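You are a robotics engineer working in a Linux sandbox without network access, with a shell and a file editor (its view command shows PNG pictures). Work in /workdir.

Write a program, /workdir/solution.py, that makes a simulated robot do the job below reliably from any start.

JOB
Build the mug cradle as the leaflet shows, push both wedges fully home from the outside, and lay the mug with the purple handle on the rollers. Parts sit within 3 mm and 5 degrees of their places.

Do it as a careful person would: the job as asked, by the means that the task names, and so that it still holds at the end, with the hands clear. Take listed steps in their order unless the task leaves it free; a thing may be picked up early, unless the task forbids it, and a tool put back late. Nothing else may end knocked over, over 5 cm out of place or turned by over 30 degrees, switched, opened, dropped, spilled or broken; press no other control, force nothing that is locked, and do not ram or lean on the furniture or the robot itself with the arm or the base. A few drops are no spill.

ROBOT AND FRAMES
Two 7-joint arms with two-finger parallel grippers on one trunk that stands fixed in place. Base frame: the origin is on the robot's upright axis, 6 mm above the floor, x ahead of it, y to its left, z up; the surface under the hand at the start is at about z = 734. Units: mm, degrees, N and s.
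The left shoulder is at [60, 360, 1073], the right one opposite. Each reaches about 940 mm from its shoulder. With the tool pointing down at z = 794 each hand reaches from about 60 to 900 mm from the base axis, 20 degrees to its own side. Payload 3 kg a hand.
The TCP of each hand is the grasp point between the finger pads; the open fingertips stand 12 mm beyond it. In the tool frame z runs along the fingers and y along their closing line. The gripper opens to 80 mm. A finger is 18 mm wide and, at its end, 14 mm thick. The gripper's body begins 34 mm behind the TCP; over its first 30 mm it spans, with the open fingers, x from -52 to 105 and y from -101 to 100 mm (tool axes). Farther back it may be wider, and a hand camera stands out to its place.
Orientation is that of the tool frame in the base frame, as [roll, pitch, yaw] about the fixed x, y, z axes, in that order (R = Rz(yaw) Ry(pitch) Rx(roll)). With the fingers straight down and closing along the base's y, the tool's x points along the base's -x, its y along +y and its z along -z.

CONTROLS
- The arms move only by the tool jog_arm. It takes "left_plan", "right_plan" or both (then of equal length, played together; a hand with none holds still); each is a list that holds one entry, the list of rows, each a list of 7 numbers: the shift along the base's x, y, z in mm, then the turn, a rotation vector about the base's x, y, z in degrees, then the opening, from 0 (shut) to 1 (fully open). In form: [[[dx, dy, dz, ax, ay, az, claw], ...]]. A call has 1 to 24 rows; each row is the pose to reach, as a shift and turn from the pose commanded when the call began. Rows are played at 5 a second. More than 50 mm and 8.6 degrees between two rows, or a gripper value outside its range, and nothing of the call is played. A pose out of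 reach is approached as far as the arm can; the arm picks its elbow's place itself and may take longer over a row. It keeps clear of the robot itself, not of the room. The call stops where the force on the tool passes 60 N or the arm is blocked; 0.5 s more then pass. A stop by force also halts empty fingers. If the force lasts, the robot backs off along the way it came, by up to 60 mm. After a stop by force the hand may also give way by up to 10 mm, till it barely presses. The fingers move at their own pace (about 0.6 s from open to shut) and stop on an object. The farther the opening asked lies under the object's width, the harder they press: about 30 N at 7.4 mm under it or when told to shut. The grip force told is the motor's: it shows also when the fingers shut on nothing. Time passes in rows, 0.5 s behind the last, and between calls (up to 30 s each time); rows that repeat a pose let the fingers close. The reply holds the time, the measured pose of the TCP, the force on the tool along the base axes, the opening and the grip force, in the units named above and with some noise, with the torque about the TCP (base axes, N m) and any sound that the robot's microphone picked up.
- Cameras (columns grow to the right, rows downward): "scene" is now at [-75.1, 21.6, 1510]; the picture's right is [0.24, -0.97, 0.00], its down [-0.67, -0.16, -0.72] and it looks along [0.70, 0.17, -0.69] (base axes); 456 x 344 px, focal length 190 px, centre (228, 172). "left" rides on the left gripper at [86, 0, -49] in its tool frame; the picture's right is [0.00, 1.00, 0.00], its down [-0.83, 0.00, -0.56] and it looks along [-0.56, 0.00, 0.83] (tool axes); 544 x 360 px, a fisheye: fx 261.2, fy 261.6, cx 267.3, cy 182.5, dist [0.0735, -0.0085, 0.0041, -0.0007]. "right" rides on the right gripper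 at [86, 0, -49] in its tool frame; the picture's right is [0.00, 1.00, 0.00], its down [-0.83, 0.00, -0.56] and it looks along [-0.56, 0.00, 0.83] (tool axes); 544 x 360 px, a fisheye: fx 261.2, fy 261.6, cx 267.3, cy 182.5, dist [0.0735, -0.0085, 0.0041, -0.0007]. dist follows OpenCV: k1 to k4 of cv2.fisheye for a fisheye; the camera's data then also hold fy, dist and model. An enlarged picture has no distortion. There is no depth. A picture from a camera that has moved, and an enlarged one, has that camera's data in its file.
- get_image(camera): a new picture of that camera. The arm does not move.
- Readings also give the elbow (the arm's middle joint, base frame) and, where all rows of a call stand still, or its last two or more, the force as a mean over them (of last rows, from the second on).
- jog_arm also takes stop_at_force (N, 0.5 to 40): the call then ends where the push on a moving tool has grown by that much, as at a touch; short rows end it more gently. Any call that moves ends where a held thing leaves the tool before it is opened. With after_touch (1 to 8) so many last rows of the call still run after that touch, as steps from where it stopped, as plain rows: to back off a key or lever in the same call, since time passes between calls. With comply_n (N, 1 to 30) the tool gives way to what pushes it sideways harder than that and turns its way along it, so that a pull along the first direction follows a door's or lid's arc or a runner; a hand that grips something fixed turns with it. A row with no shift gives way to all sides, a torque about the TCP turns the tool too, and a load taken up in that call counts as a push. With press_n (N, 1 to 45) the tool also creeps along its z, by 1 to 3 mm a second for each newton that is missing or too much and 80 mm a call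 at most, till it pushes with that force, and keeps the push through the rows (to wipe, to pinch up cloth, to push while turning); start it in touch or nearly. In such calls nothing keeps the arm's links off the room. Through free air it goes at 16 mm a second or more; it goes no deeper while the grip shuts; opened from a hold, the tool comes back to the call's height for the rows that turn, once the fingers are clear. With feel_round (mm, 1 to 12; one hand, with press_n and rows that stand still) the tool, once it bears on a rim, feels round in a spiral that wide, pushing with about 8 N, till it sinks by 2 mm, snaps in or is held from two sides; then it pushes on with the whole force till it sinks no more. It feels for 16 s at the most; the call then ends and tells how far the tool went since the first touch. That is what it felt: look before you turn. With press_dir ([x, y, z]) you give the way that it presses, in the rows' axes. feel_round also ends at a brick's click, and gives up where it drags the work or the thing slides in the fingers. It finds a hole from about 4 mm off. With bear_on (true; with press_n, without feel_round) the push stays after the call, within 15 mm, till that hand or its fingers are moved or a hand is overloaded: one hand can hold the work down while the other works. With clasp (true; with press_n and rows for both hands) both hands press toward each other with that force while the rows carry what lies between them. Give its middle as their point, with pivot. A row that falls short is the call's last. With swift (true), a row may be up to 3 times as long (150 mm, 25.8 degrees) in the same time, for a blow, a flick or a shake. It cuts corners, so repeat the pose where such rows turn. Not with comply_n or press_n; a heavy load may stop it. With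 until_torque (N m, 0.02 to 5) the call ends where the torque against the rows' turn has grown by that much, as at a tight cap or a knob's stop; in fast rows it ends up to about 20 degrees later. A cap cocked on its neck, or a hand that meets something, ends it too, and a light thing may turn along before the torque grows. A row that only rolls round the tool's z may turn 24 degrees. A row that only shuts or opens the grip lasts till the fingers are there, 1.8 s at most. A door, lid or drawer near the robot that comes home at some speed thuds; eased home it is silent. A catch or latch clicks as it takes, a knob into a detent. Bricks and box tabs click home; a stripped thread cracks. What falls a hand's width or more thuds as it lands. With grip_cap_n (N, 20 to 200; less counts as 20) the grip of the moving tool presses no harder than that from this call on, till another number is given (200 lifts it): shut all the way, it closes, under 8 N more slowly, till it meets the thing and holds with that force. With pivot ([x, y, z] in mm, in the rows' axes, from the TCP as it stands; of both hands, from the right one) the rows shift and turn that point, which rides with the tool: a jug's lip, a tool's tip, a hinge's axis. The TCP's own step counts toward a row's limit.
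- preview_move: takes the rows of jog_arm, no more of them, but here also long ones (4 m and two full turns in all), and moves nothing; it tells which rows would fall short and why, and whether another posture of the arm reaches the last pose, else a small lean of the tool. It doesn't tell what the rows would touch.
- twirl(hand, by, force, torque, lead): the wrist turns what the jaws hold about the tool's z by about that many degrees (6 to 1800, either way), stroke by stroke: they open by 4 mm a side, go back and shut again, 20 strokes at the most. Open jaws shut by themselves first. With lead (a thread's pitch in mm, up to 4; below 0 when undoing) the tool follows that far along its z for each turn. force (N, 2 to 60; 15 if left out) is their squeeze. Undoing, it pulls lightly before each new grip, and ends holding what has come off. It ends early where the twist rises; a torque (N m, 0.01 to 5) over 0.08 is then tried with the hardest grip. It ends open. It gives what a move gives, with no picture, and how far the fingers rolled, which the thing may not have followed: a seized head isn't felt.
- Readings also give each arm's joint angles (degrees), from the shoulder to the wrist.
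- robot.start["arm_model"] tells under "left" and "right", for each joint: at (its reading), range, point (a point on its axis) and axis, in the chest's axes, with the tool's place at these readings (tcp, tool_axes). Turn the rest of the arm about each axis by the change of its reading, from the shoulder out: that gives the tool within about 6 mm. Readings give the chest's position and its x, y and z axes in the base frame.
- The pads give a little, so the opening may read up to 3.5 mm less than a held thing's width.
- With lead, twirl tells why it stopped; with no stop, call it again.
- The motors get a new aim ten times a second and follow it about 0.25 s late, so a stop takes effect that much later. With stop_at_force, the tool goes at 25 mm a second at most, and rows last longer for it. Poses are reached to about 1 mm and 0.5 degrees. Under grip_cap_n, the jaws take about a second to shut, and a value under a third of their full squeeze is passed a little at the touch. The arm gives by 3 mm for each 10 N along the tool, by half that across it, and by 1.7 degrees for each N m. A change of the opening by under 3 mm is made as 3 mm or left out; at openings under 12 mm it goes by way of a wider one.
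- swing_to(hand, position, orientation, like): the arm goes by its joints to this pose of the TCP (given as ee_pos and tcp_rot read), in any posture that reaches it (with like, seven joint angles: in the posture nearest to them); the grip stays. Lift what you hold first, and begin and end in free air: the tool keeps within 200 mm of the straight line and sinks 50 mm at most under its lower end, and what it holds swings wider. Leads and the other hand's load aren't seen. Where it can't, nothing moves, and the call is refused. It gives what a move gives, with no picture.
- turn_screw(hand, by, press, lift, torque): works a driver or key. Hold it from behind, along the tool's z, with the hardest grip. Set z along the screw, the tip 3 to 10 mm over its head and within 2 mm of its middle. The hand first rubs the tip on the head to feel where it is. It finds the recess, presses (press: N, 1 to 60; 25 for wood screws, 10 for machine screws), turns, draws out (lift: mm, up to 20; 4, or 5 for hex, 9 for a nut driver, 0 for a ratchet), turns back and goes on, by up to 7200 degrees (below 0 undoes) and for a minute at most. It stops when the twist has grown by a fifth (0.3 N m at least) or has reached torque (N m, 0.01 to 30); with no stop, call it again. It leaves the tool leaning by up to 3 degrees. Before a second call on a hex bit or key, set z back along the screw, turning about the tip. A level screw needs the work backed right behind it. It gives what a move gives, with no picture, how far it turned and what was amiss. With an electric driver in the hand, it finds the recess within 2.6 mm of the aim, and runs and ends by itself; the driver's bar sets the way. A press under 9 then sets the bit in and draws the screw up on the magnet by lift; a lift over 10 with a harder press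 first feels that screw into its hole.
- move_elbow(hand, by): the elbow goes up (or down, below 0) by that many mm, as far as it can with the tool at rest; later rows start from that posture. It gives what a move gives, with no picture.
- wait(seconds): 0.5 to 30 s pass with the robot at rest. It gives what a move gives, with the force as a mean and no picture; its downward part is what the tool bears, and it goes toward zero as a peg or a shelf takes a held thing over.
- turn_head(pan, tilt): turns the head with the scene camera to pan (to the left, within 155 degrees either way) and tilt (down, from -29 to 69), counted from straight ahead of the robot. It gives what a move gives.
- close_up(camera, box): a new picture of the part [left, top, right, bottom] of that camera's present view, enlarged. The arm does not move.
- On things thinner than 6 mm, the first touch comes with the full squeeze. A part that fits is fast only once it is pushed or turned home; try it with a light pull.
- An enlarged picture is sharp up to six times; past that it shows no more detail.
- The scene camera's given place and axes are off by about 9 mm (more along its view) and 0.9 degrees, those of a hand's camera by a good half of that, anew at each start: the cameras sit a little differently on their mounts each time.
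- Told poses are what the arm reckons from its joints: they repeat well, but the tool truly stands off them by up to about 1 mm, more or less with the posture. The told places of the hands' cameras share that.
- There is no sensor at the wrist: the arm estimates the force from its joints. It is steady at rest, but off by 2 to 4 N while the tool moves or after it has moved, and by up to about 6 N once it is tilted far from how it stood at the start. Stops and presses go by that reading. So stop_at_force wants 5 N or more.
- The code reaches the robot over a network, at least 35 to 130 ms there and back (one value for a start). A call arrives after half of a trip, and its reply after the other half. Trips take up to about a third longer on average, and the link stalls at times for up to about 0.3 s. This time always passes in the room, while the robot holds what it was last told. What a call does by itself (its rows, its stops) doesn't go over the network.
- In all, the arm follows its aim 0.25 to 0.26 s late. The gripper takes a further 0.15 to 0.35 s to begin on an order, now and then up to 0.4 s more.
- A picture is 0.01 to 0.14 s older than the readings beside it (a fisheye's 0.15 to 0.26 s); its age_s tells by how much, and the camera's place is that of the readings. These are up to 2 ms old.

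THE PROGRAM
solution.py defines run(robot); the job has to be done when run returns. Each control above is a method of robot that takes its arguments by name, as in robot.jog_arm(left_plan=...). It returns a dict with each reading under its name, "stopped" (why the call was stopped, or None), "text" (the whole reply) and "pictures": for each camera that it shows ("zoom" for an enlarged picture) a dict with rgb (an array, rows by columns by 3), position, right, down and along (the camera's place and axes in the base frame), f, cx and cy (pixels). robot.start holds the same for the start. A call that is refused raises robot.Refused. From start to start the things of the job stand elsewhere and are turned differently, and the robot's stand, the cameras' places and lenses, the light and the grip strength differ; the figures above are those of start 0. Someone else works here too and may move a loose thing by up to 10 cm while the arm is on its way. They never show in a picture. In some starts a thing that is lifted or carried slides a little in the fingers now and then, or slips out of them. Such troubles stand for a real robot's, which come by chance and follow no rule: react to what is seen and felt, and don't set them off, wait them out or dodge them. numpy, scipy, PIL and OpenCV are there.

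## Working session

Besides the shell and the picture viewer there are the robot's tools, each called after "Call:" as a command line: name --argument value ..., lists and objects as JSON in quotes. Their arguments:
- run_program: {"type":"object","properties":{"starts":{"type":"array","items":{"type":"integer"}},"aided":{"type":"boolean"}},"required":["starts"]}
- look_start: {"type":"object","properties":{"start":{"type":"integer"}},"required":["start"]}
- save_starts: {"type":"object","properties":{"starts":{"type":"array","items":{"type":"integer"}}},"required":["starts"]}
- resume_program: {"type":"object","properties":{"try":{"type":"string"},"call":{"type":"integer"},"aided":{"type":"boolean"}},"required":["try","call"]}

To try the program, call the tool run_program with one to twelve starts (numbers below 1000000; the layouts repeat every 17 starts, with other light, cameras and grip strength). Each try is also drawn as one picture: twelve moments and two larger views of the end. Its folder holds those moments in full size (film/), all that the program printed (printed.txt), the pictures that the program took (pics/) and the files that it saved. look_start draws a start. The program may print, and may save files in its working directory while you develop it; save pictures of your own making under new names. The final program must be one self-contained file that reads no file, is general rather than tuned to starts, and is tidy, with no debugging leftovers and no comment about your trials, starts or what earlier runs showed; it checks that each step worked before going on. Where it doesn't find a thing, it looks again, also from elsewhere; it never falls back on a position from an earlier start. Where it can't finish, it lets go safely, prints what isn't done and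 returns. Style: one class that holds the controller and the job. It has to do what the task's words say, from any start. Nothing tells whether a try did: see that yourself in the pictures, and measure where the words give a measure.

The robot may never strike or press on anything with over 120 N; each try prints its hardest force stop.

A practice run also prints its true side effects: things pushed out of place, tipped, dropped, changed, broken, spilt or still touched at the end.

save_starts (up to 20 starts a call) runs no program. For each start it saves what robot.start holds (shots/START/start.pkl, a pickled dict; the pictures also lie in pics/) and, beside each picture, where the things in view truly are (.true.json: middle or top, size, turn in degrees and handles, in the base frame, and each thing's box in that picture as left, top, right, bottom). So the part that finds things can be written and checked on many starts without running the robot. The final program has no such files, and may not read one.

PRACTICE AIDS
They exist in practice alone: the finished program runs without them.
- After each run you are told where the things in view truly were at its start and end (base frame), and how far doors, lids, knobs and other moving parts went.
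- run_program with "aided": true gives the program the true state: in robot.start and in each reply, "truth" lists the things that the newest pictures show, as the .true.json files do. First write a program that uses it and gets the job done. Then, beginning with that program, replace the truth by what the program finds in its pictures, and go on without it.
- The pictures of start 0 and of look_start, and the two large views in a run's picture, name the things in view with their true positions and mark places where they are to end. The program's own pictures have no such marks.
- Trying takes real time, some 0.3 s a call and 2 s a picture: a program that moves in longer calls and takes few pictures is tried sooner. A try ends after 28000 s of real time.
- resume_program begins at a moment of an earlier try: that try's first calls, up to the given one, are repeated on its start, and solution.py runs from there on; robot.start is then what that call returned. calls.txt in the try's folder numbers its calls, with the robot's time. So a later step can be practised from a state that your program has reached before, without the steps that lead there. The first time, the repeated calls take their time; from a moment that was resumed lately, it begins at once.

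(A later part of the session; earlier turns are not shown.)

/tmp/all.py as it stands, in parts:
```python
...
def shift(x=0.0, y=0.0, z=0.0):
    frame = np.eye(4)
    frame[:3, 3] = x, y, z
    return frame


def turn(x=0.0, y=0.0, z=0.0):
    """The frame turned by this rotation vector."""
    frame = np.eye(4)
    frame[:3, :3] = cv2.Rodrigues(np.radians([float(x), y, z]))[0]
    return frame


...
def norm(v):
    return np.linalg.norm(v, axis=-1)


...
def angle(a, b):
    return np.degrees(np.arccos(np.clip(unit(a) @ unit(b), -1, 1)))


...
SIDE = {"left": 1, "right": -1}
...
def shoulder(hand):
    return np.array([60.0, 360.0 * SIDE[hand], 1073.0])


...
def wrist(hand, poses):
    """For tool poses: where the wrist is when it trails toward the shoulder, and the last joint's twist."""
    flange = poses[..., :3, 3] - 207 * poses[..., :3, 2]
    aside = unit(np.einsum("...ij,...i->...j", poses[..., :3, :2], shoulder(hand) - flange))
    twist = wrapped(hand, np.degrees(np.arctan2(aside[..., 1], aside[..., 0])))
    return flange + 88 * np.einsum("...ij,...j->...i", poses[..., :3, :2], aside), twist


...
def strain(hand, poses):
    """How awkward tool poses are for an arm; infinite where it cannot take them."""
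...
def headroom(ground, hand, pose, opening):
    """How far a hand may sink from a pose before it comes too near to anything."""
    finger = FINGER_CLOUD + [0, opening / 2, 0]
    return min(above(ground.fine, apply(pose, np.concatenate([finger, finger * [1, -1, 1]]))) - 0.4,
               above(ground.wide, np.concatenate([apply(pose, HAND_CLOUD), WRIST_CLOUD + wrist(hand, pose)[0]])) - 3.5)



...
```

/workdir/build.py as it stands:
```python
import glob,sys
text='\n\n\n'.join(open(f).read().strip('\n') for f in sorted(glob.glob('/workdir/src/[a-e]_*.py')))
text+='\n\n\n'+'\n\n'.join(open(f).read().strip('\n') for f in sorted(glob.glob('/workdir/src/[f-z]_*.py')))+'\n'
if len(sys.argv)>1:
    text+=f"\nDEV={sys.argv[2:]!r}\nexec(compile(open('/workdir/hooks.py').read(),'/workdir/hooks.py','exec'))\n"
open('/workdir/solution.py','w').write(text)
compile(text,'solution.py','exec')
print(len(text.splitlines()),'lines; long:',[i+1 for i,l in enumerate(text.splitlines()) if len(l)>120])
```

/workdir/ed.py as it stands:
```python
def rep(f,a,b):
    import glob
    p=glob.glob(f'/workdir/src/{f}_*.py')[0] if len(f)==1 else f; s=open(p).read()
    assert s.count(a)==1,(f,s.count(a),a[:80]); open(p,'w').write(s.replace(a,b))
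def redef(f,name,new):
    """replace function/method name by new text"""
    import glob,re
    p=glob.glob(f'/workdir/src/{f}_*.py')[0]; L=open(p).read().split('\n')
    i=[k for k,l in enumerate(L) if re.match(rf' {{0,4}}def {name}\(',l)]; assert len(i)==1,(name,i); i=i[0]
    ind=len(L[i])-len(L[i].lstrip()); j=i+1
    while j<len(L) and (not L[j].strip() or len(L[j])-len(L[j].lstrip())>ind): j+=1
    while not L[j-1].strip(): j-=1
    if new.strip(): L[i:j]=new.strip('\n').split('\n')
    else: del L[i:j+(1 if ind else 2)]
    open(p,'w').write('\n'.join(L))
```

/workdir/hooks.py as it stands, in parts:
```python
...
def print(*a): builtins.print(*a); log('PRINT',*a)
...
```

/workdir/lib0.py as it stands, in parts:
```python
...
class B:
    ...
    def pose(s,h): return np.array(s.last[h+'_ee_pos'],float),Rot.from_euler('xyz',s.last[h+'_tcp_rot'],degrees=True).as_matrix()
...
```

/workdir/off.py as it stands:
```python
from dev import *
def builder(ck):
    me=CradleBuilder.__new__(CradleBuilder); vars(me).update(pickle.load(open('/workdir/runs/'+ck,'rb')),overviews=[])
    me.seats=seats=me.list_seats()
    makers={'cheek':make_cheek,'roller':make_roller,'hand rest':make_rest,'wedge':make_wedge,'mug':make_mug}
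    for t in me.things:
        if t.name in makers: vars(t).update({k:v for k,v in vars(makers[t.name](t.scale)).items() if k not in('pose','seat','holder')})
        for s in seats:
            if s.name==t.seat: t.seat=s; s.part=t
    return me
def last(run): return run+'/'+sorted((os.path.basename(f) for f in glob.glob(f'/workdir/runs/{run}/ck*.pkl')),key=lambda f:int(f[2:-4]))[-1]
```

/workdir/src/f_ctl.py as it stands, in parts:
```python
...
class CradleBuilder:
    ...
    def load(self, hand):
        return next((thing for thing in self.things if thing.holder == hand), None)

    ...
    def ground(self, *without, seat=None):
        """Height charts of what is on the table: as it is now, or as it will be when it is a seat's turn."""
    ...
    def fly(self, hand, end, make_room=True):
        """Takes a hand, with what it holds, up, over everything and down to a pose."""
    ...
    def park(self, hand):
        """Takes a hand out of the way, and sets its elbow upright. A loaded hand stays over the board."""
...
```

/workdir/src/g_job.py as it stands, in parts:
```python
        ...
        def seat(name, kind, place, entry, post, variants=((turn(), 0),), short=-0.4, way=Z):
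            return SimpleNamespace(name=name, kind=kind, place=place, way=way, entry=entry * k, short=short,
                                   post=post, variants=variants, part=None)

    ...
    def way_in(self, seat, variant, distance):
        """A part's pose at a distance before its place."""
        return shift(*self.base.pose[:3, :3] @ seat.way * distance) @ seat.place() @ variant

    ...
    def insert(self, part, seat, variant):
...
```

Call:
run_program --starts '[4,10,13,14]' --aided true

```text
start 4: the program crashed; ended at 5 s after 6 calls; force stops 0; side effects: none; picture: runs/023_start4/film.png
truly, at the start (base frame, mm): cradle cheek middle [765.0, 345.0, 813.0], turned -83.0 degrees; rubber roller middle [814.0, -32.0, 763.0], turned 7.0 degrees; locking wedge middle [689.0, 375.0, 757.0], turned 67.0 degrees; cradle cheek middle [772.0, 286.0, 813.0], turned -83.0 degrees; rubber roller middle [820.0, -84.0, 763.0], turned 7.0 degrees; locking wedge middle [579.0, -75.0, 739.0], turned 121.0 degrees; hand rest middle [640.0, 106.0, 754.0], turned -81.0 degrees; blank mug with a purple handle middle [848.0, 489.0, 795.0], turned 127.0 degrees; cradle parts board middle [739.0, 118.0, 741.0], turned -83.0 degrees; roller rest middle [817.0, -58.0, 750.0], turned -83.0 degrees
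truly, at the end (base frame, mm): cradle cheek middle [765.0, 345.0, 813.0], turned -83.0 degrees; rubber roller middle [814.0, -32.0, 763.0], turned 7.0 degrees; locking wedge middle [689.0, 375.0, 757.0], turned 67.0 degrees; cradle cheek middle [772.0, 286.0, 813.0], turned -83.0 degrees; rubber roller middle [820.0, -84.0, 763.0], turned 7.0 degrees; locking wedge middle [579.0, -75.0, 739.0], turned 121.0 degrees; hand rest middle [640.0, 106.0, 754.0], turned -81.0 degrees; blank mug with a purple handle middle [848.0, 489.0, 795.0], turned 127.0 degrees; cradle base middle [775.0, 122.0, 757.0], turned -83.0 degrees; slotted block middle [784.0, 317.0, 755.0], turned -83.0 degrees; cradle parts board middle [739.0, 118.0, 741.0], turned -83.0 degrees; roller rest middle [817.0, -58.0, 750.0], turned -83.0 degrees
Traceback (most recent call last):
  File "/workdir/hooks.py", line 102, in run
    try: me.build()
         ~~~~~~~~^^
  File "/workdir/hooks.py", line 33, in g
    r=f(self,*a,**k)
  File "solution.py", line 1526, in build
    self.take_stock()
    ~~~~~~~~~~~~~~~^^
  File "/workdir/hooks.py", line 33, in g
    r=f(self,*a,**k)
  File "solution.py", line 1070, in take_stock
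    self.base = self.find_base()
                ~~~~~~~~~~~~~~^^
  File "/workdir/hooks.py", line 33, in g
    r=f(self,*a,**k)
  File "solution.py", line 1051, in find_base
    base, left_views, left_pads = self.calibrate("left", max(found, key=lambda guess: guess.score))
                                  ~~~~~~~~~~~~~~^^^^^^^^^^^^^^^^^^^^^^^^^^^^^^^^^^^^^^^^^^^^^^^^^^^
  File "/workdir/hooks.py", line 33, in g
    r=f(self,*a,**k)
  File "solution.py", line 1031, in calibrate
    self.face(hand, base.pose[None, :3, 3], *place)
    ~~~~~~~~~^^^^^^^^^^^^^^^^^^^^^^^^^^^^^^^^^^^^^^
  File "/workdir/hooks.py", line 33, in g
    r=f(self,*a,**k)
  File "solution.py", line 958, in face
    self.travel(hand, poses[best[1]], make_room=not clear_of)
    ~~~~~~~~~~~^^^^^^^^^^^^^^^^^^^^^^^^^^^^^^^^^^^^^^^^^^^^^^
  File "/workdir/hooks.py", line 33, in g
    r=f(self,*a,**k)
TypeError: CradleBuilder.travel() got an unexpected keyword argument 'make_room'

start 10: the program crashed; ended at 5 s after 6 calls; force stops 0; side effects: none; picture: runs/023_start10/film.png
truly, at the start (base frame, mm): cradle cheek middle [830.0, 249.0, 824.0], turned -89.0 degrees; rubber roller middle [878.0, -128.0, 775.0], turned -172.0 degrees; locking wedge middle [601.0, 221.0, 763.0], turned -37.0 degrees; cradle cheek middle [831.0, 190.0, 824.0], turned -89.0 degrees; rubber roller middle [840.0, -182.0, 774.0], turned 1.0 degrees; locking wedge middle [597.0, 88.0, 757.0], turned -99.0 degrees; hand rest middle [680.0, 26.0, 766.0], turned -87.0 degrees; blank mug with a purple handle middle [846.0, 378.0, 806.0], turned 68.0 degrees; slotted block middle [845.0, 219.0, 766.0], turned -89.0 degrees; roller rest middle [840.0, -155.0, 762.0], turned -89.0 degrees; cradle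 parts board middle [780.0, 27.0, 753.0], turned -89.0 degrees; cradle base middle [816.0, 27.0, 768.0], turned -89.0 degrees
truly, at the end (base frame, mm): cradle cheek middle [830.0, 249.0, 824.0], turned -89.0 degrees; rubber roller middle [878.0, -128.0, 775.0], turned -172.0 degrees; locking wedge middle [601.0, 221.0, 763.0], turned -37.0 degrees; cradle cheek middle [831.0, 190.0, 824.0], turned -89.0 degrees; rubber roller middle [840.0, -182.0, 774.0], turned 1.0 degrees; locking wedge middle [597.0, 88.0, 757.0], turned -99.0 degrees; hand rest middle [680.0, 26.0, 766.0], turned -87.0 degrees; blank mug with a purple handle middle [846.0, 378.0, 806.0], turned 68.0 degrees; slotted block middle [845.0, 219.0, 766.0], turned -89.0 degrees; roller rest middle [840.0, -155.0, 762.0], turned -89.0 degrees; cradle parts board middle [780.0, 27.0, 753.0], turned -89.0 degrees; cradle base middle [816.0, 27.0, 768.0], turned -89.0 degrees
Traceback (most recent call last):
  File "/workdir/hooks.py", line 102, in run
    try: me.build()
         ~~~~~~~~^^
  File "/workdir/hooks.py", line 33, in g
    r=f(self,*a,**k)
  File "solution.py", line 1526, in build
    self.take_stock()
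    ~~~~~~~~~~~~~~~^^
  File "/workdir/hooks.py", line 33, in g
    r=f(self,*a,**k)
  File "solution.py", line 1070, in take_stock
    self.base = self.find_base()
                ~~~~~~~~~~~~~~^^
  File "/workdir/hooks.py", line 33, in g
    r=f(self,*a,**k)
  File "solution.py", line 1051, in find_base
    base, left_views, left_pads = self.calibrate("left", max(found, key=lambda guess: guess.score))
                                  ~~~~~~~~~~~~~~^^^^^^^^^^^^^^^^^^^^^^^^^^^^^^^^^^^^^^^^^^^^^^^^^^^
  File "/workdir/hooks.py", line 33, in g
    r=f(self,*a,**k)
  File "solution.py", line 1031, in calibrate
    self.face(hand, base.pose[None, :3, 3], *place)
    ~~~~~~~~~^^^^^^^^^^^^^^^^^^^^^^^^^^^^^^^^^^^^^^
  File "/workdir/hooks.py", line 33, in g
    r=f(self,*a,**k)
  File "solution.py", line 958, in face
    self.travel(hand, poses[best[1]], make_room=not clear_of)
    ~~~~~~~~~~~^^^^^^^^^^^^^^^^^^^^^^^^^^^^^^^^^^^^^^^^^^^^^^
  File "/workdir/hooks.py", line 33, in g
    r=f(self,*a,**k)
TypeError: CradleBuilder.travel() got an unexpected keyword argument 'make_room'

start 13: the program crashed; ended at 5 s after 6 calls; force stops 0; side effects: none; picture: runs/023_start13/film.png
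truly, at the start (base frame, mm): cradle cheek middle [824.0, 359.0, 819.0], turned -85.0 degrees; rubber roller middle [866.0, -21.0, 769.0], turned 5.0 degrees; locking wedge middle [617.0, 182.0, 758.0], turned 50.0 degrees; cradle cheek middle [830.0, 300.0, 819.0], turned -85.0 degrees; rubber roller middle [872.0, -79.0, 769.0], turned 5.0 degrees; locking wedge middle [664.0, -38.0, 764.0], turned -171.0 degrees; hand rest middle [698.0, 121.0, 761.0], turned -83.0 degrees; blank mug with a purple handle middle [782.0, 505.0, 801.0], turned -133.0 degrees; slotted block middle [842.0, 331.0, 761.0], turned -85.0 degrees; cradle parts board middle [796.0, 131.0, 748.0], turned -85.0 degrees; cradle base middle [830.0, 134.0, 763.0], turned -85.0 degrees; roller rest middle [869.0, -49.0, 756.0], turned -85.0 degrees
truly, at the end (base frame, mm): cradle cheek middle [824.0, 359.0, 819.0], turned -85.0 degrees; rubber roller middle [866.0, -21.0, 769.0], turned 5.0 degrees; locking wedge middle [617.0, 182.0, 758.0], turned 50.0 degrees; cradle cheek middle [830.0, 300.0, 819.0], turned -85.0 degrees; rubber roller middle [872.0, -79.0, 769.0], turned 5.0 degrees; locking wedge middle [664.0, -38.0, 764.0], turned -171.0 degrees; hand rest middle [698.0, 121.0, 761.0], turned -83.0 degrees; blank mug with a purple handle middle [782.0, 505.0, 801.0], turned -133.0 degrees; cradle parts board middle [796.0, 131.0, 748.0], turned -85.0 degrees; cradle base middle [830.0, 134.0, 763.0], turned -85.0 degrees; slotted block middle [842.0, 331.0, 761.0], turned -85.0 degrees; roller rest middle [869.0, -49.0, 756.0], turned -85.0 degrees
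Traceback (most recent call last):
  File "/workdir/hooks.py", line 102, in run
    try: me.build()
         ~~~~~~~~^^
  File "/workdir/hooks.py", line 33, in g
    r=f(self,*a,**k)
  File "solution.py", line 1526, in build
    self.take_stock()
    ~~~~~~~~~~~~~~~^^
  File "/workdir/hooks.py", line 33, in g
    r=f(self,*a,**k)
  File "solution.py", line 1070, in take_stock
    self.base = self.find_base()
                ~~~~~~~~~~~~~~^^
  File "/workdir/hooks.py", line 33, in g
    r=f(self,*a,**k)
  File "solution.py", line 1051, in find_base
    base, left_views, left_pads = self.calibrate("left", max(found, key=lambda guess: guess.score))
                                  ~~~~~~~~~~~~~~^^^^^^^^^^^^^^^^^^^^^^^^^^^^^^^^^^^^^^^^^^^^^^^^^^^
  File "/workdir/hooks.py", line 33, in g
    r=f(self,*a,**k)
  File "solution.py", line 1031, in calibrate
    self.face(hand, base.pose[None, :3, 3], *place)
    ~~~~~~~~~^^^^^^^^^^^^^^^^^^^^^^^^^^^^^^^^^^^^^^
  File "/workdir/hooks.py", line 33, in g
    r=f(self,*a,**k)
  File "solution.py", line 958, in face
    self.travel(hand, poses[best[1]], make_room=not clear_of)
    ~~~~~~~~~~~^^^^^^^^^^^^^^^^^^^^^^^^^^^^^^^^^^^^^^^^^^^^^^
  File "/workdir/hooks.py", line 33, in g
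    r=f(self,*a,**k)
TypeError: CradleBuilder.travel() got an unexpected keyword argument 'make_room'

start 14: the program crashed; ended at 5 s after 6 calls; force stops 0; side effects: none; picture: runs/023_start14/film.png
truly, at the start (base frame, mm): cradle cheek middle [763.0, 258.0, 811.0], turned -90.0 degrees; rubber roller middle [769.0, -134.0, 762.0], turned 0.0 degrees; locking wedge middle [737.0, 156.0, 757.0], turned 170.0 degrees; cradle cheek middle [763.0, 200.0, 811.0], turned -90.0 degrees; rubber roller middle [769.0, -186.0, 762.0], turned 0.0 degrees; locking wedge middle [675.0, -250.0, 757.0], turned -119.0 degrees; hand rest middle [611.0, 30.0, 754.0], turned -88.0 degrees; blank mug with a purple handle middle [754.0, 408.0, 793.0], turned 99.0 degrees; roller rest middle [769.0, -160.0, 750.0], turned -90.0 degrees; slotted block middle [778.0, 229.0, 754.0], turned -90.0 degrees; cradle base middle [747.0, 30.0, 756.0], turned -90.0 degrees; cradle parts board middle [711.0, 30.0, 741.0], turned -90.0 degrees
truly, at the end (base frame, mm): cradle cheek middle [763.0, 258.0, 811.0], turned -90.0 degrees; rubber roller middle [769.0, -134.0, 762.0], turned 0.0 degrees; locking wedge middle [737.0, 156.0, 757.0], turned 170.0 degrees; cradle cheek middle [763.0, 200.0, 811.0], turned -90.0 degrees; rubber roller middle [769.0, -186.0, 762.0], turned 0.0 degrees; locking wedge middle [675.0, -250.0, 757.0], turned -119.0 degrees; hand rest middle [611.0, 30.0, 754.0], turned -88.0 degrees; blank mug with a purple handle middle [754.0, 408.0, 793.0], turned 99.0 degrees; slotted block middle [778.0, 229.0, 754.0], turned -90.0 degrees; roller rest middle [769.0, -160.0, 750.0], turned -90.0 degrees; cradle base middle [747.0,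 30.0, 756.0], turned -90.0 degrees; cradle parts board middle [711.0, 30.0, 741.0], turned -90.0 degrees
Traceback (most recent call last):
  File "/workdir/hooks.py", line 102, in run
    try: me.build()
         ~~~~~~~~^^
  File "/workdir/hooks.py", line 33, in g
    r=f(self,*a,**k)
  File "solution.py", line 1526, in build
    self.take_stock()
    ~~~~~~~~~~~~~~~^^
  File "/workdir/hooks.py", line 33, in g
    r=f(self,*a,**k)
  File "solution.py", line 1070, in take_stock
    self.base = self.find_base()
                ~~~~~~~~~~~~~~^^
  File "/workdir/hooks.py", line 33, in g
    r=f(self,*a,**k)
  File "solution.py", line 1051, in find_base
    base, left_views, left_pads = self.calibrate("left", max(found, key=lambda guess: guess.score))
                                  ~~~~~~~~~~~~~~^^^^^^^^^^^^^^^^^^^^^^^^^^^^^^^^^^^^^^^^^^^^^^^^^^^
  File "/workdir/hooks.py", line 33, in g
    r=f(self,*a,**k)
  File "solution.py", line 1031, in calibrate
    self.face(hand, base.pose[None, :3, 3], *place)
    ~~~~~~~~~^^^^^^^^^^^^^^^^^^^^^^^^^^^^^^^^^^^^^^
  File "/workdir/hooks.py", line 33, in g
    r=f(self,*a,**k)
  File "solution.py", line 958, in face
    self.travel(hand, poses[best[1]], make_room=not clear_of)
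    ~~~~~~~~~~~^^^^^^^^^^^^^^^^^^^^^^^^^^^^^^^^^^^^^^^^^^^^^^
  File "/workdir/hooks.py", line 33, in g
    r=f(self,*a,**k)
TypeError: CradleBuilder.travel() got an unexpected keyword argument 'make_room'
```

```bash
cd /workdir && cat > /tmp/e.py <<'E'
import sys; sys.path.insert(0,'/workdir')
from ed import *
redef('f','travel','''
    def travel(self, hand, end, make_room=True):
        """Flies a hand to a pose. An empty one whose arm has wound itself up comes again by way of its park."""
        arrived = self.fly(hand, end, make_room)
        if not self.load(hand) and abs(self.state[hand + "_joint angles"][2]) > (75 if arrived else 35):
            self.park(hand)
            arrived = self.fly(hand, end, make_room)
        return arrived
''')
E
python3 /tmp/e.py; cat > lint.py <<'E'
import ast,inspect,builtins,glob,re,collections
text='\n'.join(open(f).read() for f in sorted(glob.glob('/workdir/src/[a-z]_*.py'))); G={}; exec(compile(text,'all','exec'),G)
tree=ast.parse(text); L=text.split('\n')
for n in ast.walk(tree):
    if isinstance(n,ast.Call):
        f=None; pre=[]
        if isinstance(n.func,ast.Name) and inspect.isfunction(G.get(n.func.id)): f=G[n.func.id]
        elif isinstance(n.func,ast.Attribute) and isinstance(n.func.value,ast.Name) and n.func.value.id=='self':
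            f=getattr(G['CradleBuilder'],n.func.attr,None); pre=[0]
            if f is None: print('NO METHOD',n.func.attr,L[n.lineno-1])
        if f and not any(isinstance(a,ast.Starred) for a in n.args):
            try: inspect.signature(f).bind(*pre,*n.args,**{k.arg:0 for k in n.keywords if k.arg})
            except TypeError as e: print('BAD',e,L[n.lineno-1].strip())
import symtable
def walk(t):
    for s in t.get_symbols():
        if s.is_global() and s.is_referenced() and s.get_name() not in G and not hasattr(builtins,s.get_name()): print('UNDEF',s.get_name(),t.get_name())
    for c in t.get_children(): walk(c)
walk(symtable.symtable(text,'all','exec'))
words=collections.Counter(re.findall(r'\w+',text))
print('unused:',[k for k in [*G,*vars(G['CradleBuilder'])] if words[k]==1])
for fn in ast.walk(tree):
    if isinstance(fn,ast.FunctionDef):
        st={n.id for n in ast.walk(fn) if isinstance(n,ast.Name) and isinstance(n.ctx,ast.Store)}|{a.arg for a in fn.args.args}
        ld={n.id for n in ast.walk(fn) if isinstance(n,ast.Name) and isinstance(n.ctx,ast.Load)}
        if st-ld-{'_'}: print('unused local',fn.name,st-ld-{'_'})
E
python3 lint.py; python3 build.py dev
```

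```text
UNDEF side top
UNDEF a top
unused: ['run', '__init__']
unused local grip_costs {'self'}
1543 lines; long: [935, 941]
```

Call:
run_program --starts '[13,14]' --aided true

```text
start 13: the program ran to its end; ended at 977 s after 619 calls; force stops 0; side effects: none; picture: runs/024_start13/film.png
truly, at the start (base frame, mm): cradle cheek middle [824.0, 359.0, 819.0], turned -85.0 degrees; rubber roller middle [866.0, -21.0, 769.0], turned 5.0 degrees; locking wedge middle [617.0, 182.0, 758.0], turned 50.0 degrees; cradle cheek middle [830.0, 300.0, 819.0], turned -85.0 degrees; rubber roller middle [872.0, -79.0, 769.0], turned 5.0 degrees; locking wedge middle [664.0, -38.0, 764.0], turned -171.0 degrees; hand rest middle [698.0, 121.0, 761.0], turned -83.0 degrees; blank mug with a purple handle middle [782.0, 505.0, 801.0], turned -133.0 degrees; slotted block middle [842.0, 331.0, 761.0], turned -85.0 degrees; cradle parts board middle [796.0, 131.0, 748.0], turned -85.0 degrees; cradle base middle [830.0, 134.0, 763.0], turned -85.0 degrees; roller rest middle [869.0, -49.0, 756.0], turned -85.0 degrees
truly, at the end (base frame, mm): cradle cheek middle [822.0, 197.0, 821.0], turned -84.0 degrees; rubber roller middle [869.0, 138.0, 791.0], turned -85.0 degrees; locking wedge middle [767.0, 191.0, 874.0], turned 96.0 degrees; cradle cheek middle [833.0, 71.0, 821.0], turned -85.0 degrees; rubber roller middle [815.0, 134.0, 791.0], turned 95.0 degrees; locking wedge middle [777.0, 66.0, 874.0], turned -85.0 degrees; hand rest middle [772.0, 128.0, 862.0], turned -85.0 degrees; blank mug with a purple handle middle [692.0, 200.0, 801.0], turned -115.0 degrees
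the mug could not be put in place
Not done: mug
clock 977.1 calls 619 real 1132

start 14: the program ran to its end; ended at 2822 s after 1409 calls; force stops 0; side effects: none; picture: runs/024_start14/film.png
truly, at the start (base frame, mm): cradle cheek middle [763.0, 258.0, 811.0], turned -90.0 degrees; rubber roller middle [769.0, -134.0, 762.0], turned 0.0 degrees; locking wedge middle [737.0, 156.0, 757.0], turned 170.0 degrees; cradle cheek middle [763.0, 200.0, 811.0], turned -90.0 degrees; rubber roller middle [769.0, -186.0, 762.0], turned 0.0 degrees; locking wedge middle [675.0, -250.0, 757.0], turned -119.0 degrees; hand rest middle [611.0, 30.0, 754.0], turned -88.0 degrees; blank mug with a purple handle middle [754.0, 408.0, 793.0], turned 99.0 degrees; roller rest middle [769.0, -160.0, 750.0], turned -90.0 degrees; slotted block middle [778.0, 229.0, 754.0], turned -90.0 degrees; cradle base middle [747.0, 30.0, 756.0], turned -90.0 degrees; cradle parts board middle [711.0, 30.0, 741.0], turned -90.0 degrees
truly, at the end (base frame, mm): cradle cheek middle [745.0, 92.0, 813.0], turned -90.0 degrees; rubber roller middle [787.0, 29.0, 784.0], turned 90.0 degrees; locking wedge middle [691.0, 91.0, 865.0], turned 90.0 degrees; cradle cheek middle [745.0, -33.0, 813.0], turned -90.0 degrees; rubber roller middle [733.0, 30.0, 784.0], turned 90.0 degrees; locking wedge middle [690.0, -32.0, 865.0], turned -90.0 degrees; hand rest middle [690.0, 30.0, 853.0], turned -90.0 degrees; blank mug with a purple handle middle [760.0, 29.0, 848.0], turned -1.0 degrees
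front roller: the roller is nowhere to be seen
front roller: the roller is nowhere to be seen
front roller: the roller is nowhere to be seen
front roller: the roller is nowhere to be seen
front roller: the roller is nowhere to be seen
front roller: the roller is nowhere to be seen
front roller: the roller is nowhere to be seen
front roller: the roller is nowhere to be seen
front roller: the roller is nowhere to be seen
front roller: the roller is nowhere to be seen
front roller: the roller is nowhere to be seen
front roller: there is no way to take it
front roller: there is no way to take it
front roller: there is no way to take it
the front roller could not be put in place
Not done: front roller
clock 2821.4 calls 1409 real 2786
```

```bash
cd /workdir && grep -nE "mount|-> plan|PRINT|search|survey" runs/024_start13/log.txt | sed -E 's/  +/ /g' | cut -c1-170 | head -70
```

```text
129: 59 80.7 74 search 0.72 slotted block <[841. 331.7 753.9] x6 z[-0.0, -0.0, 1.0]> sup 0.91/524 |err [-1. 0.7 1. ] yaw -85.0 tilt 0 cpu 1
148: 65 92.2 85 search 0.79 mug <[767.2 489.7 753.5] x47 z[0.0, 0.0, 1.0]> sup 0.97/426 |err [-0.2 0.3 0.3] yaw -133.0 tilt 0 cpu 2
169: 73 110.2 101 search 0.80 hand rest <[698.9 121.8 753.2] x8 z[-0.01, -0.0, 1.0]> sup 0.90/522 |err [ 0.8 0.7 -0.8] yaw -83.0 tilt 0 cpu 2
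188: 79 123.0 111 search 0.87 roller <[872.1 -78.3 768.5] x6 z[0.0, 0.01, 1.0]> sup 0.98/290 |err [ 0.1 0.7 -0.5] yaw 5.0 tilt 3 cpu 1
206: 85 132.4 121 search 0.88 roller <[866.3 -20. 768.8] x6 z[0.01, -0.02, 1.0]> sup 0.98/336 |err [ 0.3 1. -0.2] yaw 5.0 tilt 3 cpu 1
224: 91 143.1 130 search 0.89 wedge <[659. -38.9 753.9] x9 z[-0.0, 0.0, 1.0]> sup 1.00/344 |err [-0. -0. 0.2] yaw -171.0 tilt 0 cpu 2
242: 97 155.5 142 search 0.87 wedge <[624.8 186.9 750.2] x-130 z[-0.44, -0.04, 0.9]> sup 0.94/314 |err [ 0.2 0.8 -0.2] yaw 50.0 tilt 27 cpu 2
248: 97 155.5 142 mount right cheek
256: 97 155.5 142 -> plan plan(left,14,cost 4.2,place <[711.9 2.3 753.1] x6 z[-0.0, -0.0, 1.0]>) cpu 0.1
258: 97 155.5 142 -> plan plan(right,58,cost 6.9,place <[699. -79.3 764.9] x66 z[-0.0, -0.0, 1.0]>) cpu 0.2
302: 116 185.9 174 search 0.80 hand rest <[713. 3.2 753.1] x6 z[-0.01, -0.0, 1.0]> sup 0.93/519 |err [-0.1 0.2 -0.8] yaw -84.0 tilt 0 cpu 2
309: 116 185.9 174 -> plan plan(right,59,cost 7.7,place <[ 686.1 -160.9 764.9] x-84 z[-0.0, -0.0, 1.0]>) cpu 0.2
354: 135 222.8 215 search 0.72 roller <[ 685.6 -160.5 764.6] x-85 z[0.02, 0.0, 1.0]> sup 0.90/300 |err [ 0.6 0.5 -0.4] yaw -85.0 tilt 7 cpu 1
361: 135 222.8 215 -> plan plan(left,6,cost 0.4,place None) cpu 0.0
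363: 135 222.8 215 -> plan plan(left,6,cost 0.4,place None) cpu 0.0
430: 156 248.2 263 -> mount None cpu 7.7
431: 156 248.2 263 mount left cheek
437: 156 248.2 263 -> plan plan(left,6,cost 0.3,place None) cpu 0.0
507: 177 271.1 304 mount rear roller
515: 177 271.1 304 -> plan plan(right,100,cost 7.2,place <[675.9 159.6 765. ] x66 z[-0.0, -0.0, 1.0]>) cpu 0.1
517: 177 271.1 304 -> plan plan(left,102,cost 1.6,place None) cpu 0.1
596: 202 308.6 344 -> mount None cpu 3.2
597: 202 308.6 344 mount front roller
603: 202 308.6 344 -> plan plan(right,100,cost 6.6,place <[675.9 159.6 765. ] x66 z[-0.0, -0.0, 1.0]>) cpu 0.2
651: 225 351.9 385 search 0.67 roller <[675.5 157.5 764.6] x66 z[0.02, -0.0, 1.0]> sup 0.70/229 |err [ 0.5 0.5 -0.4] yaw 66.0 tilt 7 cpu 3
658: 225 351.9 385 -> plan plan(left,107,cost 0.6,place None) cpu 0.2
739: 248 383.8 419 -> mount None cpu 7.6
740: 248 383.8 419 mount hand rest
746: 248 383.8 419 -> plan plan(left,14,cost 0.1,place None) cpu 0.0
951: 298 440.7 506 -> mount None cpu 11.7
952: 298 440.7 506 mount right wedge
960: 298 440.7 507 -> plan plan(left,7,cost 1.0,place None) cpu 0.1
962: 298 440.7 507 -> plan plan(left,17,cost 2.2,place None) cpu 0.0
1069: 331 499.1 584 -> mount None cpu 3.5
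1070: 331 499.1 584 mount left wedge
1076: 331 499.1 584 -> plan plan(left,4,cost 0.7,place None) cpu 0.0
1184: 363 558.8 668 -> mount None cpu 3.6
1185: 363 558.8 668 mount mug
1191: 363 558.8 668 -> plan plan(left,63,cost 24.1,place <[691.6 102.6 753.1] x66 z[-0.0, -0.0, 1.0]>) cpu 0.1
1237: 383 593.8 717 search 0.81 mug <[691.5 102.4 753.5] x67 z[0.0, -0.0, 1.0]> sup 0.97/436 |err [-0. 0.7 0.4] yaw -114.0 tilt 0 cpu 3
1242: 383 593.8 718 -> plan plan(left,49,cost 24.1,place <[683.9 182.2 753.1] x66 z[-0.0, -0.0, 1.0]>) cpu 0.1
1286: 401 621.7 750 search 0.78 mug <[683. 181.4 753. ] x66 z[0.0, -0.0, 1.0]> sup 0.95/420 |err [-0.2 0.6 -0.2] yaw -114.0 tilt 0 cpu 3
1291: 401 621.7 750 -> plan plan(left,49,cost 24.0,place <[691.6 102.6 753.1] x66 z[-0.0, -0.0, 1.0]>) cpu 0.1
1335: 419 649.3 776 search 0.80 mug <[690.2 102.2 753.6] x66 z[0.0, -0.0, 1.0]> sup 0.97/433 |err [-0.1 0.3 0.4] yaw -114.0 tilt 0 cpu 3
1342: 419 649.3 776 -> plan plan(left,49,cost 24.1,place <[683.9 182.2 753.1] x66 z[-0.0, -0.0, 1.0]>) cpu 0.1
1386: 437 677.9 809 search 0.78 mug <[683.4 181.9 753.4] x66 z[0.0, -0.0, 1.0]> sup 0.95/420 |err [0.2 0.1 0.2] yaw -114.0 tilt 0 cpu 3
1393: 437 677.9 809 -> plan plan(left,49,cost 24.0,place <[691.6 102.6 753.1] x66 z[-0.0, -0.0, 1.0]>) cpu 0.1
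1437: 455 706.5 839 search 0.81 mug <[690.2 102.4 753.6] x65 z[0.0, -0.0, 1.0]> sup 0.97/432 |err [0.1 0.5 0.5] yaw -115.0 tilt 0 cpu 3
1444: 455 706.5 840 -> plan plan(left,49,cost 24.1,place <[683.9 182.2 753.1] x66 z[-0.0, -0.0, 1.0]>) cpu 0.1
1488: 473 734.9 872 search 0.79 mug <[683.1 181.3 753.2] x66 z[0.0, -0.0, 1.0]> sup 0.95/422 |err [0.8 0.6 0. ] yaw -114.0 tilt 0 cpu 3
1493: 473 734.9 872 -> plan plan(left,49,cost 24.0,place <[691.6 102.6 753.1] x66 z[-0.0, -0.0, 1.0]>) cpu 0.1
1538: 491 763.7 905 search 0.80 mug <[690.3 101.8 753.7] x67 z[0.0, -0.0, 1.0]> sup 0.96/435 |err [-0.2 0.1 0.5] yaw -114.0 tilt 0 cpu 3
1545: 491 763.7 905 -> plan plan(left,49,cost 24.1,place <[683.9 182.2 753.1] x66 z[-0.0, -0.0, 1.0]>) cpu 0.1
1589: 509 792.2 938 search 0.78 mug <[682.9 181.2 753.4] x66 z[0.0, -0.0, 1.0]> sup 0.94/417 |err [0.7 0.4 0.2] yaw -115.0 tilt 0 cpu 2
1594: 509 792.2 938 -> plan plan(left,49,cost 24.0,place <[691.6 102.6 753.1] x66 z[-0.0, -0.0, 1.0]>) cpu 0.1
1637: 526 818.3 970 search 0.80 mug <[690.6 102. 753.4] x68 z[0.0, -0.0, 1.0]> sup 0.96/436 |err [0.6 0.5 0.3] yaw -112.0 tilt 0 cpu 3
1644: 526 818.3 970 -> plan plan(right,20,cost 24.1,place <[699.3 22.9 753.1] x66 z[-0.0, -0.0, 1.0]>) cpu 0.1
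1692: 547 857.8 1006 search 0.79 mug <[697.9 23.9 753.2] x66 z[0.0, -0.0, 1.0]> sup 0.95/455 |err [0.6 0.2 0. ] yaw -114.0 tilt 0 cpu 3
1697: 547 857.8 1006 -> plan plan(right,20,cost 24.0,place <[691.6 102.6 753.1] x66 z[-0.0, -0.0, 1.0]>) cpu 0.1
1745: 568 897.4 1045 search 0.80 mug <[690.7 103.3 753.6] x67 z[0.0, -0.0, 1.0]> sup 0.97/431 |err [0.1 0.7 0.5] yaw -113.0 tilt 0 cpu 3
1752: 568 897.4 1045 -> plan plan(left,49,cost 24.1,place <[683.9 182.2 753.1] x66 z[-0.0, -0.0, 1.0]>) cpu 0.1
1796: 586 925.8 1078 search 0.79 mug <[683.2 181. 753.4] x66 z[0.0, -0.0, 1.0]> sup 0.96/426 |err [0.1 0.2 0.2] yaw -115.0 tilt 0 cpu 3
1801: 586 925.8 1078 -> plan plan(left,49,cost 24.0,place <[691.6 102.6 753.1] x66 z[-0.0, -0.0, 1.0]>) cpu 0.1
1845: 604 953.6 1107 search 0.80 mug <[690.5 102.1 753.4] x66 z[0.0, -0.0, 1.0]> sup 0.97/437 |err [0.2 0.2 0.3] yaw -114.0 tilt 0 cpu 3
1852: 604 953.6 1107 -> plan plan(left,49,cost 24.1,place <[683.9 182.2 753.1] x66 z[-0.0, -0.0, 1.0]>) cpu 0.1
1878: 616 973.0 1129 PRINT the mug could not be put in place
1883: 618 977.1 1131 PRINT Not done: mug
```

```bash
cd /workdir && grep -nE "mount|PRINT|search|survey|holds False" runs/024_start14/log.txt | sed -E 's/  +/ /g' | cut -c1-170 | head -40; ls runs/024_start14/ov | grep -v search | tail -40 | tr '\n' ' '
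```

```text
77: 31 37.2 36 search 0.71 slotted block <[777.1 228.6 747. ] x-0 z[-0.0, 0.0, 1.0]> sup 0.90/532 |err [-0.9 -0.4 1. ] yaw -90.0 tilt 0 cpu 1
96: 37 48.5 47 search 0.78 mug <[750.4 427.9 746.5] x-81 z[0.01, 0.0, 1.0]> sup 0.92/455 |err [-0.1 -0.5 0.6] yaw 99.0 tilt 0 cpu 2
116: 45 65.3 61 search 0.84 hand rest <[611.1 29. 746.3] x2 z[-0.01, 0.0, 1.0]> sup 0.93/543 |err [ 0.1 -1. -0.7] yaw -88.0 tilt 0 cpu 2
134: 51 77.3 72 search 0.85 roller <[ 769.3 -187. 761.3] x-0 z[0.0, -0.02, 1.0]> sup 0.96/293 |err [ 0.3 -1. -0.7] yaw 0.0 tilt 0 cpu 1
152: 57 87.2 80 search 0.84 roller <[ 769.1 -134.6 761.5] x-0 z[0.0, 0.06, 1.0]> sup 0.95/327 |err [ 0.1 -0.6 -0.5] yaw 0.0 tilt 0 cpu 1
170: 63 97.4 89 search 0.88 wedge <[732. 156.2 746.6] x-10 z[-0.0, 0.0, 1.0]> sup 0.99/319 |err [-0.1 -0.7 -0.3] yaw 170.0 tilt 0 cpu 2
188: 69 109.1 101 search 0.88 wedge <[ 672. -255.2 746.8] x61 z[0.0, -0.0, 1.0]> sup 1.00/341 |err [-0.6 -0.9 -0.1] yaw -119.0 tilt 0 cpu 2
194: 69 109.1 101 mount right cheek
272: 90 133.3 149 mount left cheek
324: 110 169.2 185 search 0.92 wedge <[573.3 -88.1 746.6] x-120 z[0.0, 0.01, 1.0]> sup 0.99/331 |err [-0.2 -1.3 -0.3] yaw 60.0 tilt 0 cpu 2
400: 131 193.4 231 -> mount None cpu 5.1
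401: 131 193.4 231 mount rear roller
490: 155 227.0 271 -> mount None cpu 3.4
491: 155 227.0 271 mount front roller
579: 179 256.3 307 -> mount None cpu 3.5
580: 179 256.3 307 mount hand rest
672: 202 281.7 340 -> mount None cpu 3.4
673: 202 281.7 340 mount right wedge
786: 232 327.3 382 -> mount None cpu 3.4
787: 232 327.3 382 mount left wedge
900: 263 378.3 429 -> mount None cpu 3.4
901: 263 378.3 430 mount mug
955: 284 419.0 470 search 0.75 mug <[602.3 -31.4 746.9] x120 z[0.0, 0.01, 1.0]> sup 0.91/423 |err [-0.1 -1.1 0.8] yaw -60.0 tilt 0 cpu 3
1059: 308 456.8 518 -> mount None cpu 7.8
1060: 308 456.8 518 survey
1103: 316 473.9 533 -> holds False cpu 0.0
1120: 316 473.9 533 -> survey False cpu 4.1
1121: 316 473.9 533 mount front roller
1140: 322 484.8 544 search 0.46 roller <[738.6 30.8 797.3] x-89 z[-0.35, -0.13, 0.93]> sup 0.67/18 |err [ 5.6 0.8 13.3] yaw 90.0 tilt 11 cpu 3
1164: 332 502.5 562 search 0.27 roller <[686.9 2.1 854.7] x73 z[0.07, 0.41, 0.91]> sup 0.38/38 |err [-46.1 -27.9 70.7] yaw 90.0 tilt 11 cpu 3
1183: 340 518.6 578 search 0.23 roller <[682.8 -9.9 873.1] x-79 z[0.05, -0.03, 1.0]> sup 0.29/30 |err [-50.2 -39.9 89.1] yaw 90.0 tilt 11 cpu 3
1200: 346 528.7 590 search 0.50 roller <[733.9 34.6 805.4] x84 z[-0.17, 0.46, 0.87]> sup 0.74/46 |err [ 0.9 4.6 21.4] yaw 90.0 tilt 11 cpu 3
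1227: 359 553.4 613 search 0.21 roller <[488.5 191.3 734.4] x-90 z[0.14, 0.0, 0.99]> sup 0.41/120 |err [-244.5 161.3 -49.6] yaw 90.0 tilt 11 cpu 3
1244: 365 565.9 626 search 0.28 roller <[671.1 -0.4 891.3] x-76 z[0.59, 0.55, 0.59]> sup 0.39/34 |err [-61.9 -30.4 107.3] yaw 90.0 tilt 11 cpu 3
1261: 371 579.0 639 search 0.17 roller <[423.1 252.5 749.6] x-90 z[-0.01, -0.0, 1.0]> sup 0.22/72 |err [-309.9 222.5 -34.4] yaw 90.0 tilt 11 cpu 3
1280: 379 596.4 656 search 0.50 roller <[739.9 31.1 795.9] x-90 z[0.34, -0.17, 0.92]> sup 0.74/20 |err [ 6.9 1.1 11.9] yaw 90.0 tilt 11 cpu 3
1306: 391 618.8 677 search 0.27 roller <[670.2 9.3 898.7] x-78 z[-0.34, 0.12, 0.93]> sup 0.36/28 |err [-62.8 -20.7 114.7] yaw 90.0 tilt 11 cpu 3
1323: 397 630.6 690 search 0.11 roller <[459.9 255.7 752.6] x-93 z[0.01, 0.09, 1.0]> sup 0.20/68 |err [-273.1 225.7 -31.4] yaw 90.0 tilt 11 cpu 3
1340: 403 643.6 703 search 0.26 roller <[485.4 258.1 739.8] x-90 z[0.31, 0.0, 0.95]> sup 0.50/161 |err [-247.6 228.1 -44.2] yaw 90.0 tilt 11 cpu 3
1359: 411 661.6 720 search 0.25 roller <[685.7 2.1 890.7] x12 z[0.27, 0.51, 0.81]> sup 0.33/24 |err [-47.3 -27.9 106.7] yaw 90.0 tilt 11 cpu 3
0159_recheck_roller.jpg 0168_fit_cradle_base.jpg 0171_fit_cradle_base.jpg 0175_fit_cradle_base.jpg 0179_fit_cradle_base.jpg 0183_recheck_handrest.jpg 0191_fit_cradle_base.jpg 0194_fit_cradle_base.jpg 0198_fit_cradle_base.jpg 0202_fit_cradle_base.jpg 0205_recheck_wedge.jpg 0214_fit_cradle_base.jpg 0217_fit_cradle_base.jpg 0221_fit_cradle_base.jpg 0232_fit_cradle_base.jpg 0237_recheck_wedge.jpg 0246_fit_cradle_base.jpg 0249_fit_cradle_base.jpg 0253_fit_cradle_base.jpg 0263_fit_cradle_base.jpg 0266_recheck_mug.jpg 0287_recheck_mug.jpg 0297_fit_cradle_base.jpg 0300_fit_cradle_base.jpg 0304_fit_cradle_base.jpg 0308_fit_cradle_base.jpg 0316_fit_cradle_base.jpg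 0417_fit_cradle_base.jpg 0516_fit_cradle_base.jpg 0613_fit_cradle_base.jpg 0710_fit_cradle_base.jpg 0807_fit_cradle_base.jpg 0904_fit_cradle_base.jpg 1001_fit_cradle_base.jpg 1095_fit_cradle_base.jpg 1192_fit_cradle_base.jpg 1289_fit_cradle_base.jpg 1386_fit_cradle_base.jpg 1398_fit_cradle_base.jpg 1404_fit_cradle_base.jpg 
```

```bash
cd /workdir && sed -n 1075,1120p runs/024_start14/log.txt | grep fit_cradle | sed -E 's/  +/ /g' | cut -c1-190; cat > t5.py <<'E'
from off import *
me=builder('024_start13/ck363.pkl')
mug=[t for t in me.things if t.name=='mug'][0]; seat=me.seats[-1]
g=me.ground(mug)
for h in SIDE:
  for i,gr in enumerate(mug.grips):
    T=[me.way_in(seat,turn(),d)@gr.pose for d in (seat.entry,seat.short+2)]
    s=strain(h,np.array(T+[shift(z=25)@T[0]])); hr=min(headroom(g,h,t,gr.width+8) for t in T)
    pl,tw=wrist(h,T[1]); lean=angle(T[1][:3,2],-Z)
    if lean<70 and norm(pl-shoulder(h))<740: print(h,i,gr.width>6,'tcp',T[1][:3,3].round(),'z',T[1][:3,2].round(2),'lean %.0f reach %.0f twist %.0f'%(lean,norm(pl-shoulder(h)),SIDE[h]*tw),'strain %.1f'%s.mean(),'room %.0f'%hr, 'lean upright %.0f'%angle(gr.pose[:3,2],-Z)) if np.isfinite(s.mean()) else None
E
python3 t5.py
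```

```text
 316 473.9 532 fit_cradle [ns,ns,ns]
 316 473.9 532 fit fit_cradle base <[746.8 29.3 765.2] x-0 z[-0.0, 0.0, 1.0]> sup 0.57/160 |err [-0.2 -0.7 -0.4] yaw -90.0 tilt 0 d [-0.1 0.2 -0. -0. -0. -0.2] 
 316 473.9 532 fit fit_cradle cheek <[759.2 -33.3 765.4] x-0 z[0.0, 0.0, 1.0]> sup 0.80/98 |err [-0.4 -0.1 -1.1] yaw -90.0 tilt 0 d [-0.2 0. -0.2 0.1 0.2 0. ] 
 316 473.9 532 fit fit_cradle cheek <[759.2 91.4 765.4] x0 z[0.0, 0.0, 1.0]> sup 0.86/154 |err [-0.4 -0.5 -1.1] yaw -90.0 tilt 0 d [-0.5 0.3 0.1 -0.1 0.1 0. ] 
 316 473.9 532 fit fit_cradle roller <[787. 29. 782.3] x90 z[-0.0, 0.0, 1.0]> sup 1.00/6 |err [-0. -0. -1.7] yaw 90.0 tilt 12 d [-0. 0.3 -0. -0. -0. -0.1] 
 316 473.9 532 fit fit_cradle roller <[732.4 29. 782.3] x90 z[-0.0, 0.0, 1.0]> sup 0.36/23 |err [-0.6 -1. -1.7] yaw 90.0 tilt 11 d [ 0.1 0.1 -0. -0. 0.2 -0.1] 
 316 473.9 532 fit fit_cradle hand rest <[690.1 29.4 845.3] x0 z[0.0, 0.0, 1.0]> sup 0.94/467 |err [ 0.1 -0.6 -0.8] yaw -90.0 tilt 0 d [-0. -0.1 0. -0. 0.2 0.1] 
 316 473.9 532 fit fit_cradle wedge <[689.8 -37.1 854.8] x90 z[-0.0, 0.0, 1.0]> sup 0.87/53 |err [-0.2 -0.1 -0.2] yaw -90.0 tilt 0 d [ 0.1 0.3 -0.2 -0.1 0. 0.2] 
 316 473.9 532 fit fit_cradle wedge <[690.4 95.9 854.4] x-90 z[-0.0, 0.01, 1.0]> sup 0.94/77 |err [-0.6 -0. -0.4] yaw 90.0 tilt 0 d [ 0.1 -0.2 -0.1 -0. -0.2 -0.2] 
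 316 473.9 532 fit fit_cradle mug <[759.8 75.9 826.6] x164 z[-0.0, -1.0, 0.0]> sup 0.87/268 |err [-0.4 -0.1 -0.5] yaw -1.0 tilt 90 d [ 0.1 0.3 -0.4 0.1 0.2 -0.1] 
left 167 True tcp [843. 137. 911.] z [ 0.14  0.01 -0.99] lean 8 reach 701 twist -68 strain 0.7 room 61 lean upright 90
left 177 True tcp [844. 137. 911.] z [ 0.27  0.03 -0.96] lean 16 reach 677 twist -67 strain 0.2 room 48 lean upright 90
left 179 True tcp [843. 138. 913.] z [ 0.23  0.36 -0.9 ] lean 25 reach 707 twist -60 strain 1.3 room 42 lean upright 70
left 187 True tcp [844. 137. 911.] z [ 0.4   0.04 -0.91] lean 24 reach 655 twist -65 strain 0.3 room 35 lean upright 90
left 189 True tcp [843. 138. 913.] z [ 0.35  0.38 -0.86] lean 31 reach 685 twist -55 strain 0.5 room 29 lean upright 70
right 40 False tcp [812.  92. 819.] z [ 0.29  0.74 -0.61] lean 52 reach 701 twist -107 strain 2.0 room -84 lean upright 45
right 41 False tcp [812.  92. 819.] z [ 0.29  0.74 -0.61] lean 52 reach 701 twist 73 strain 2.5 room -84 lean upright 45
```

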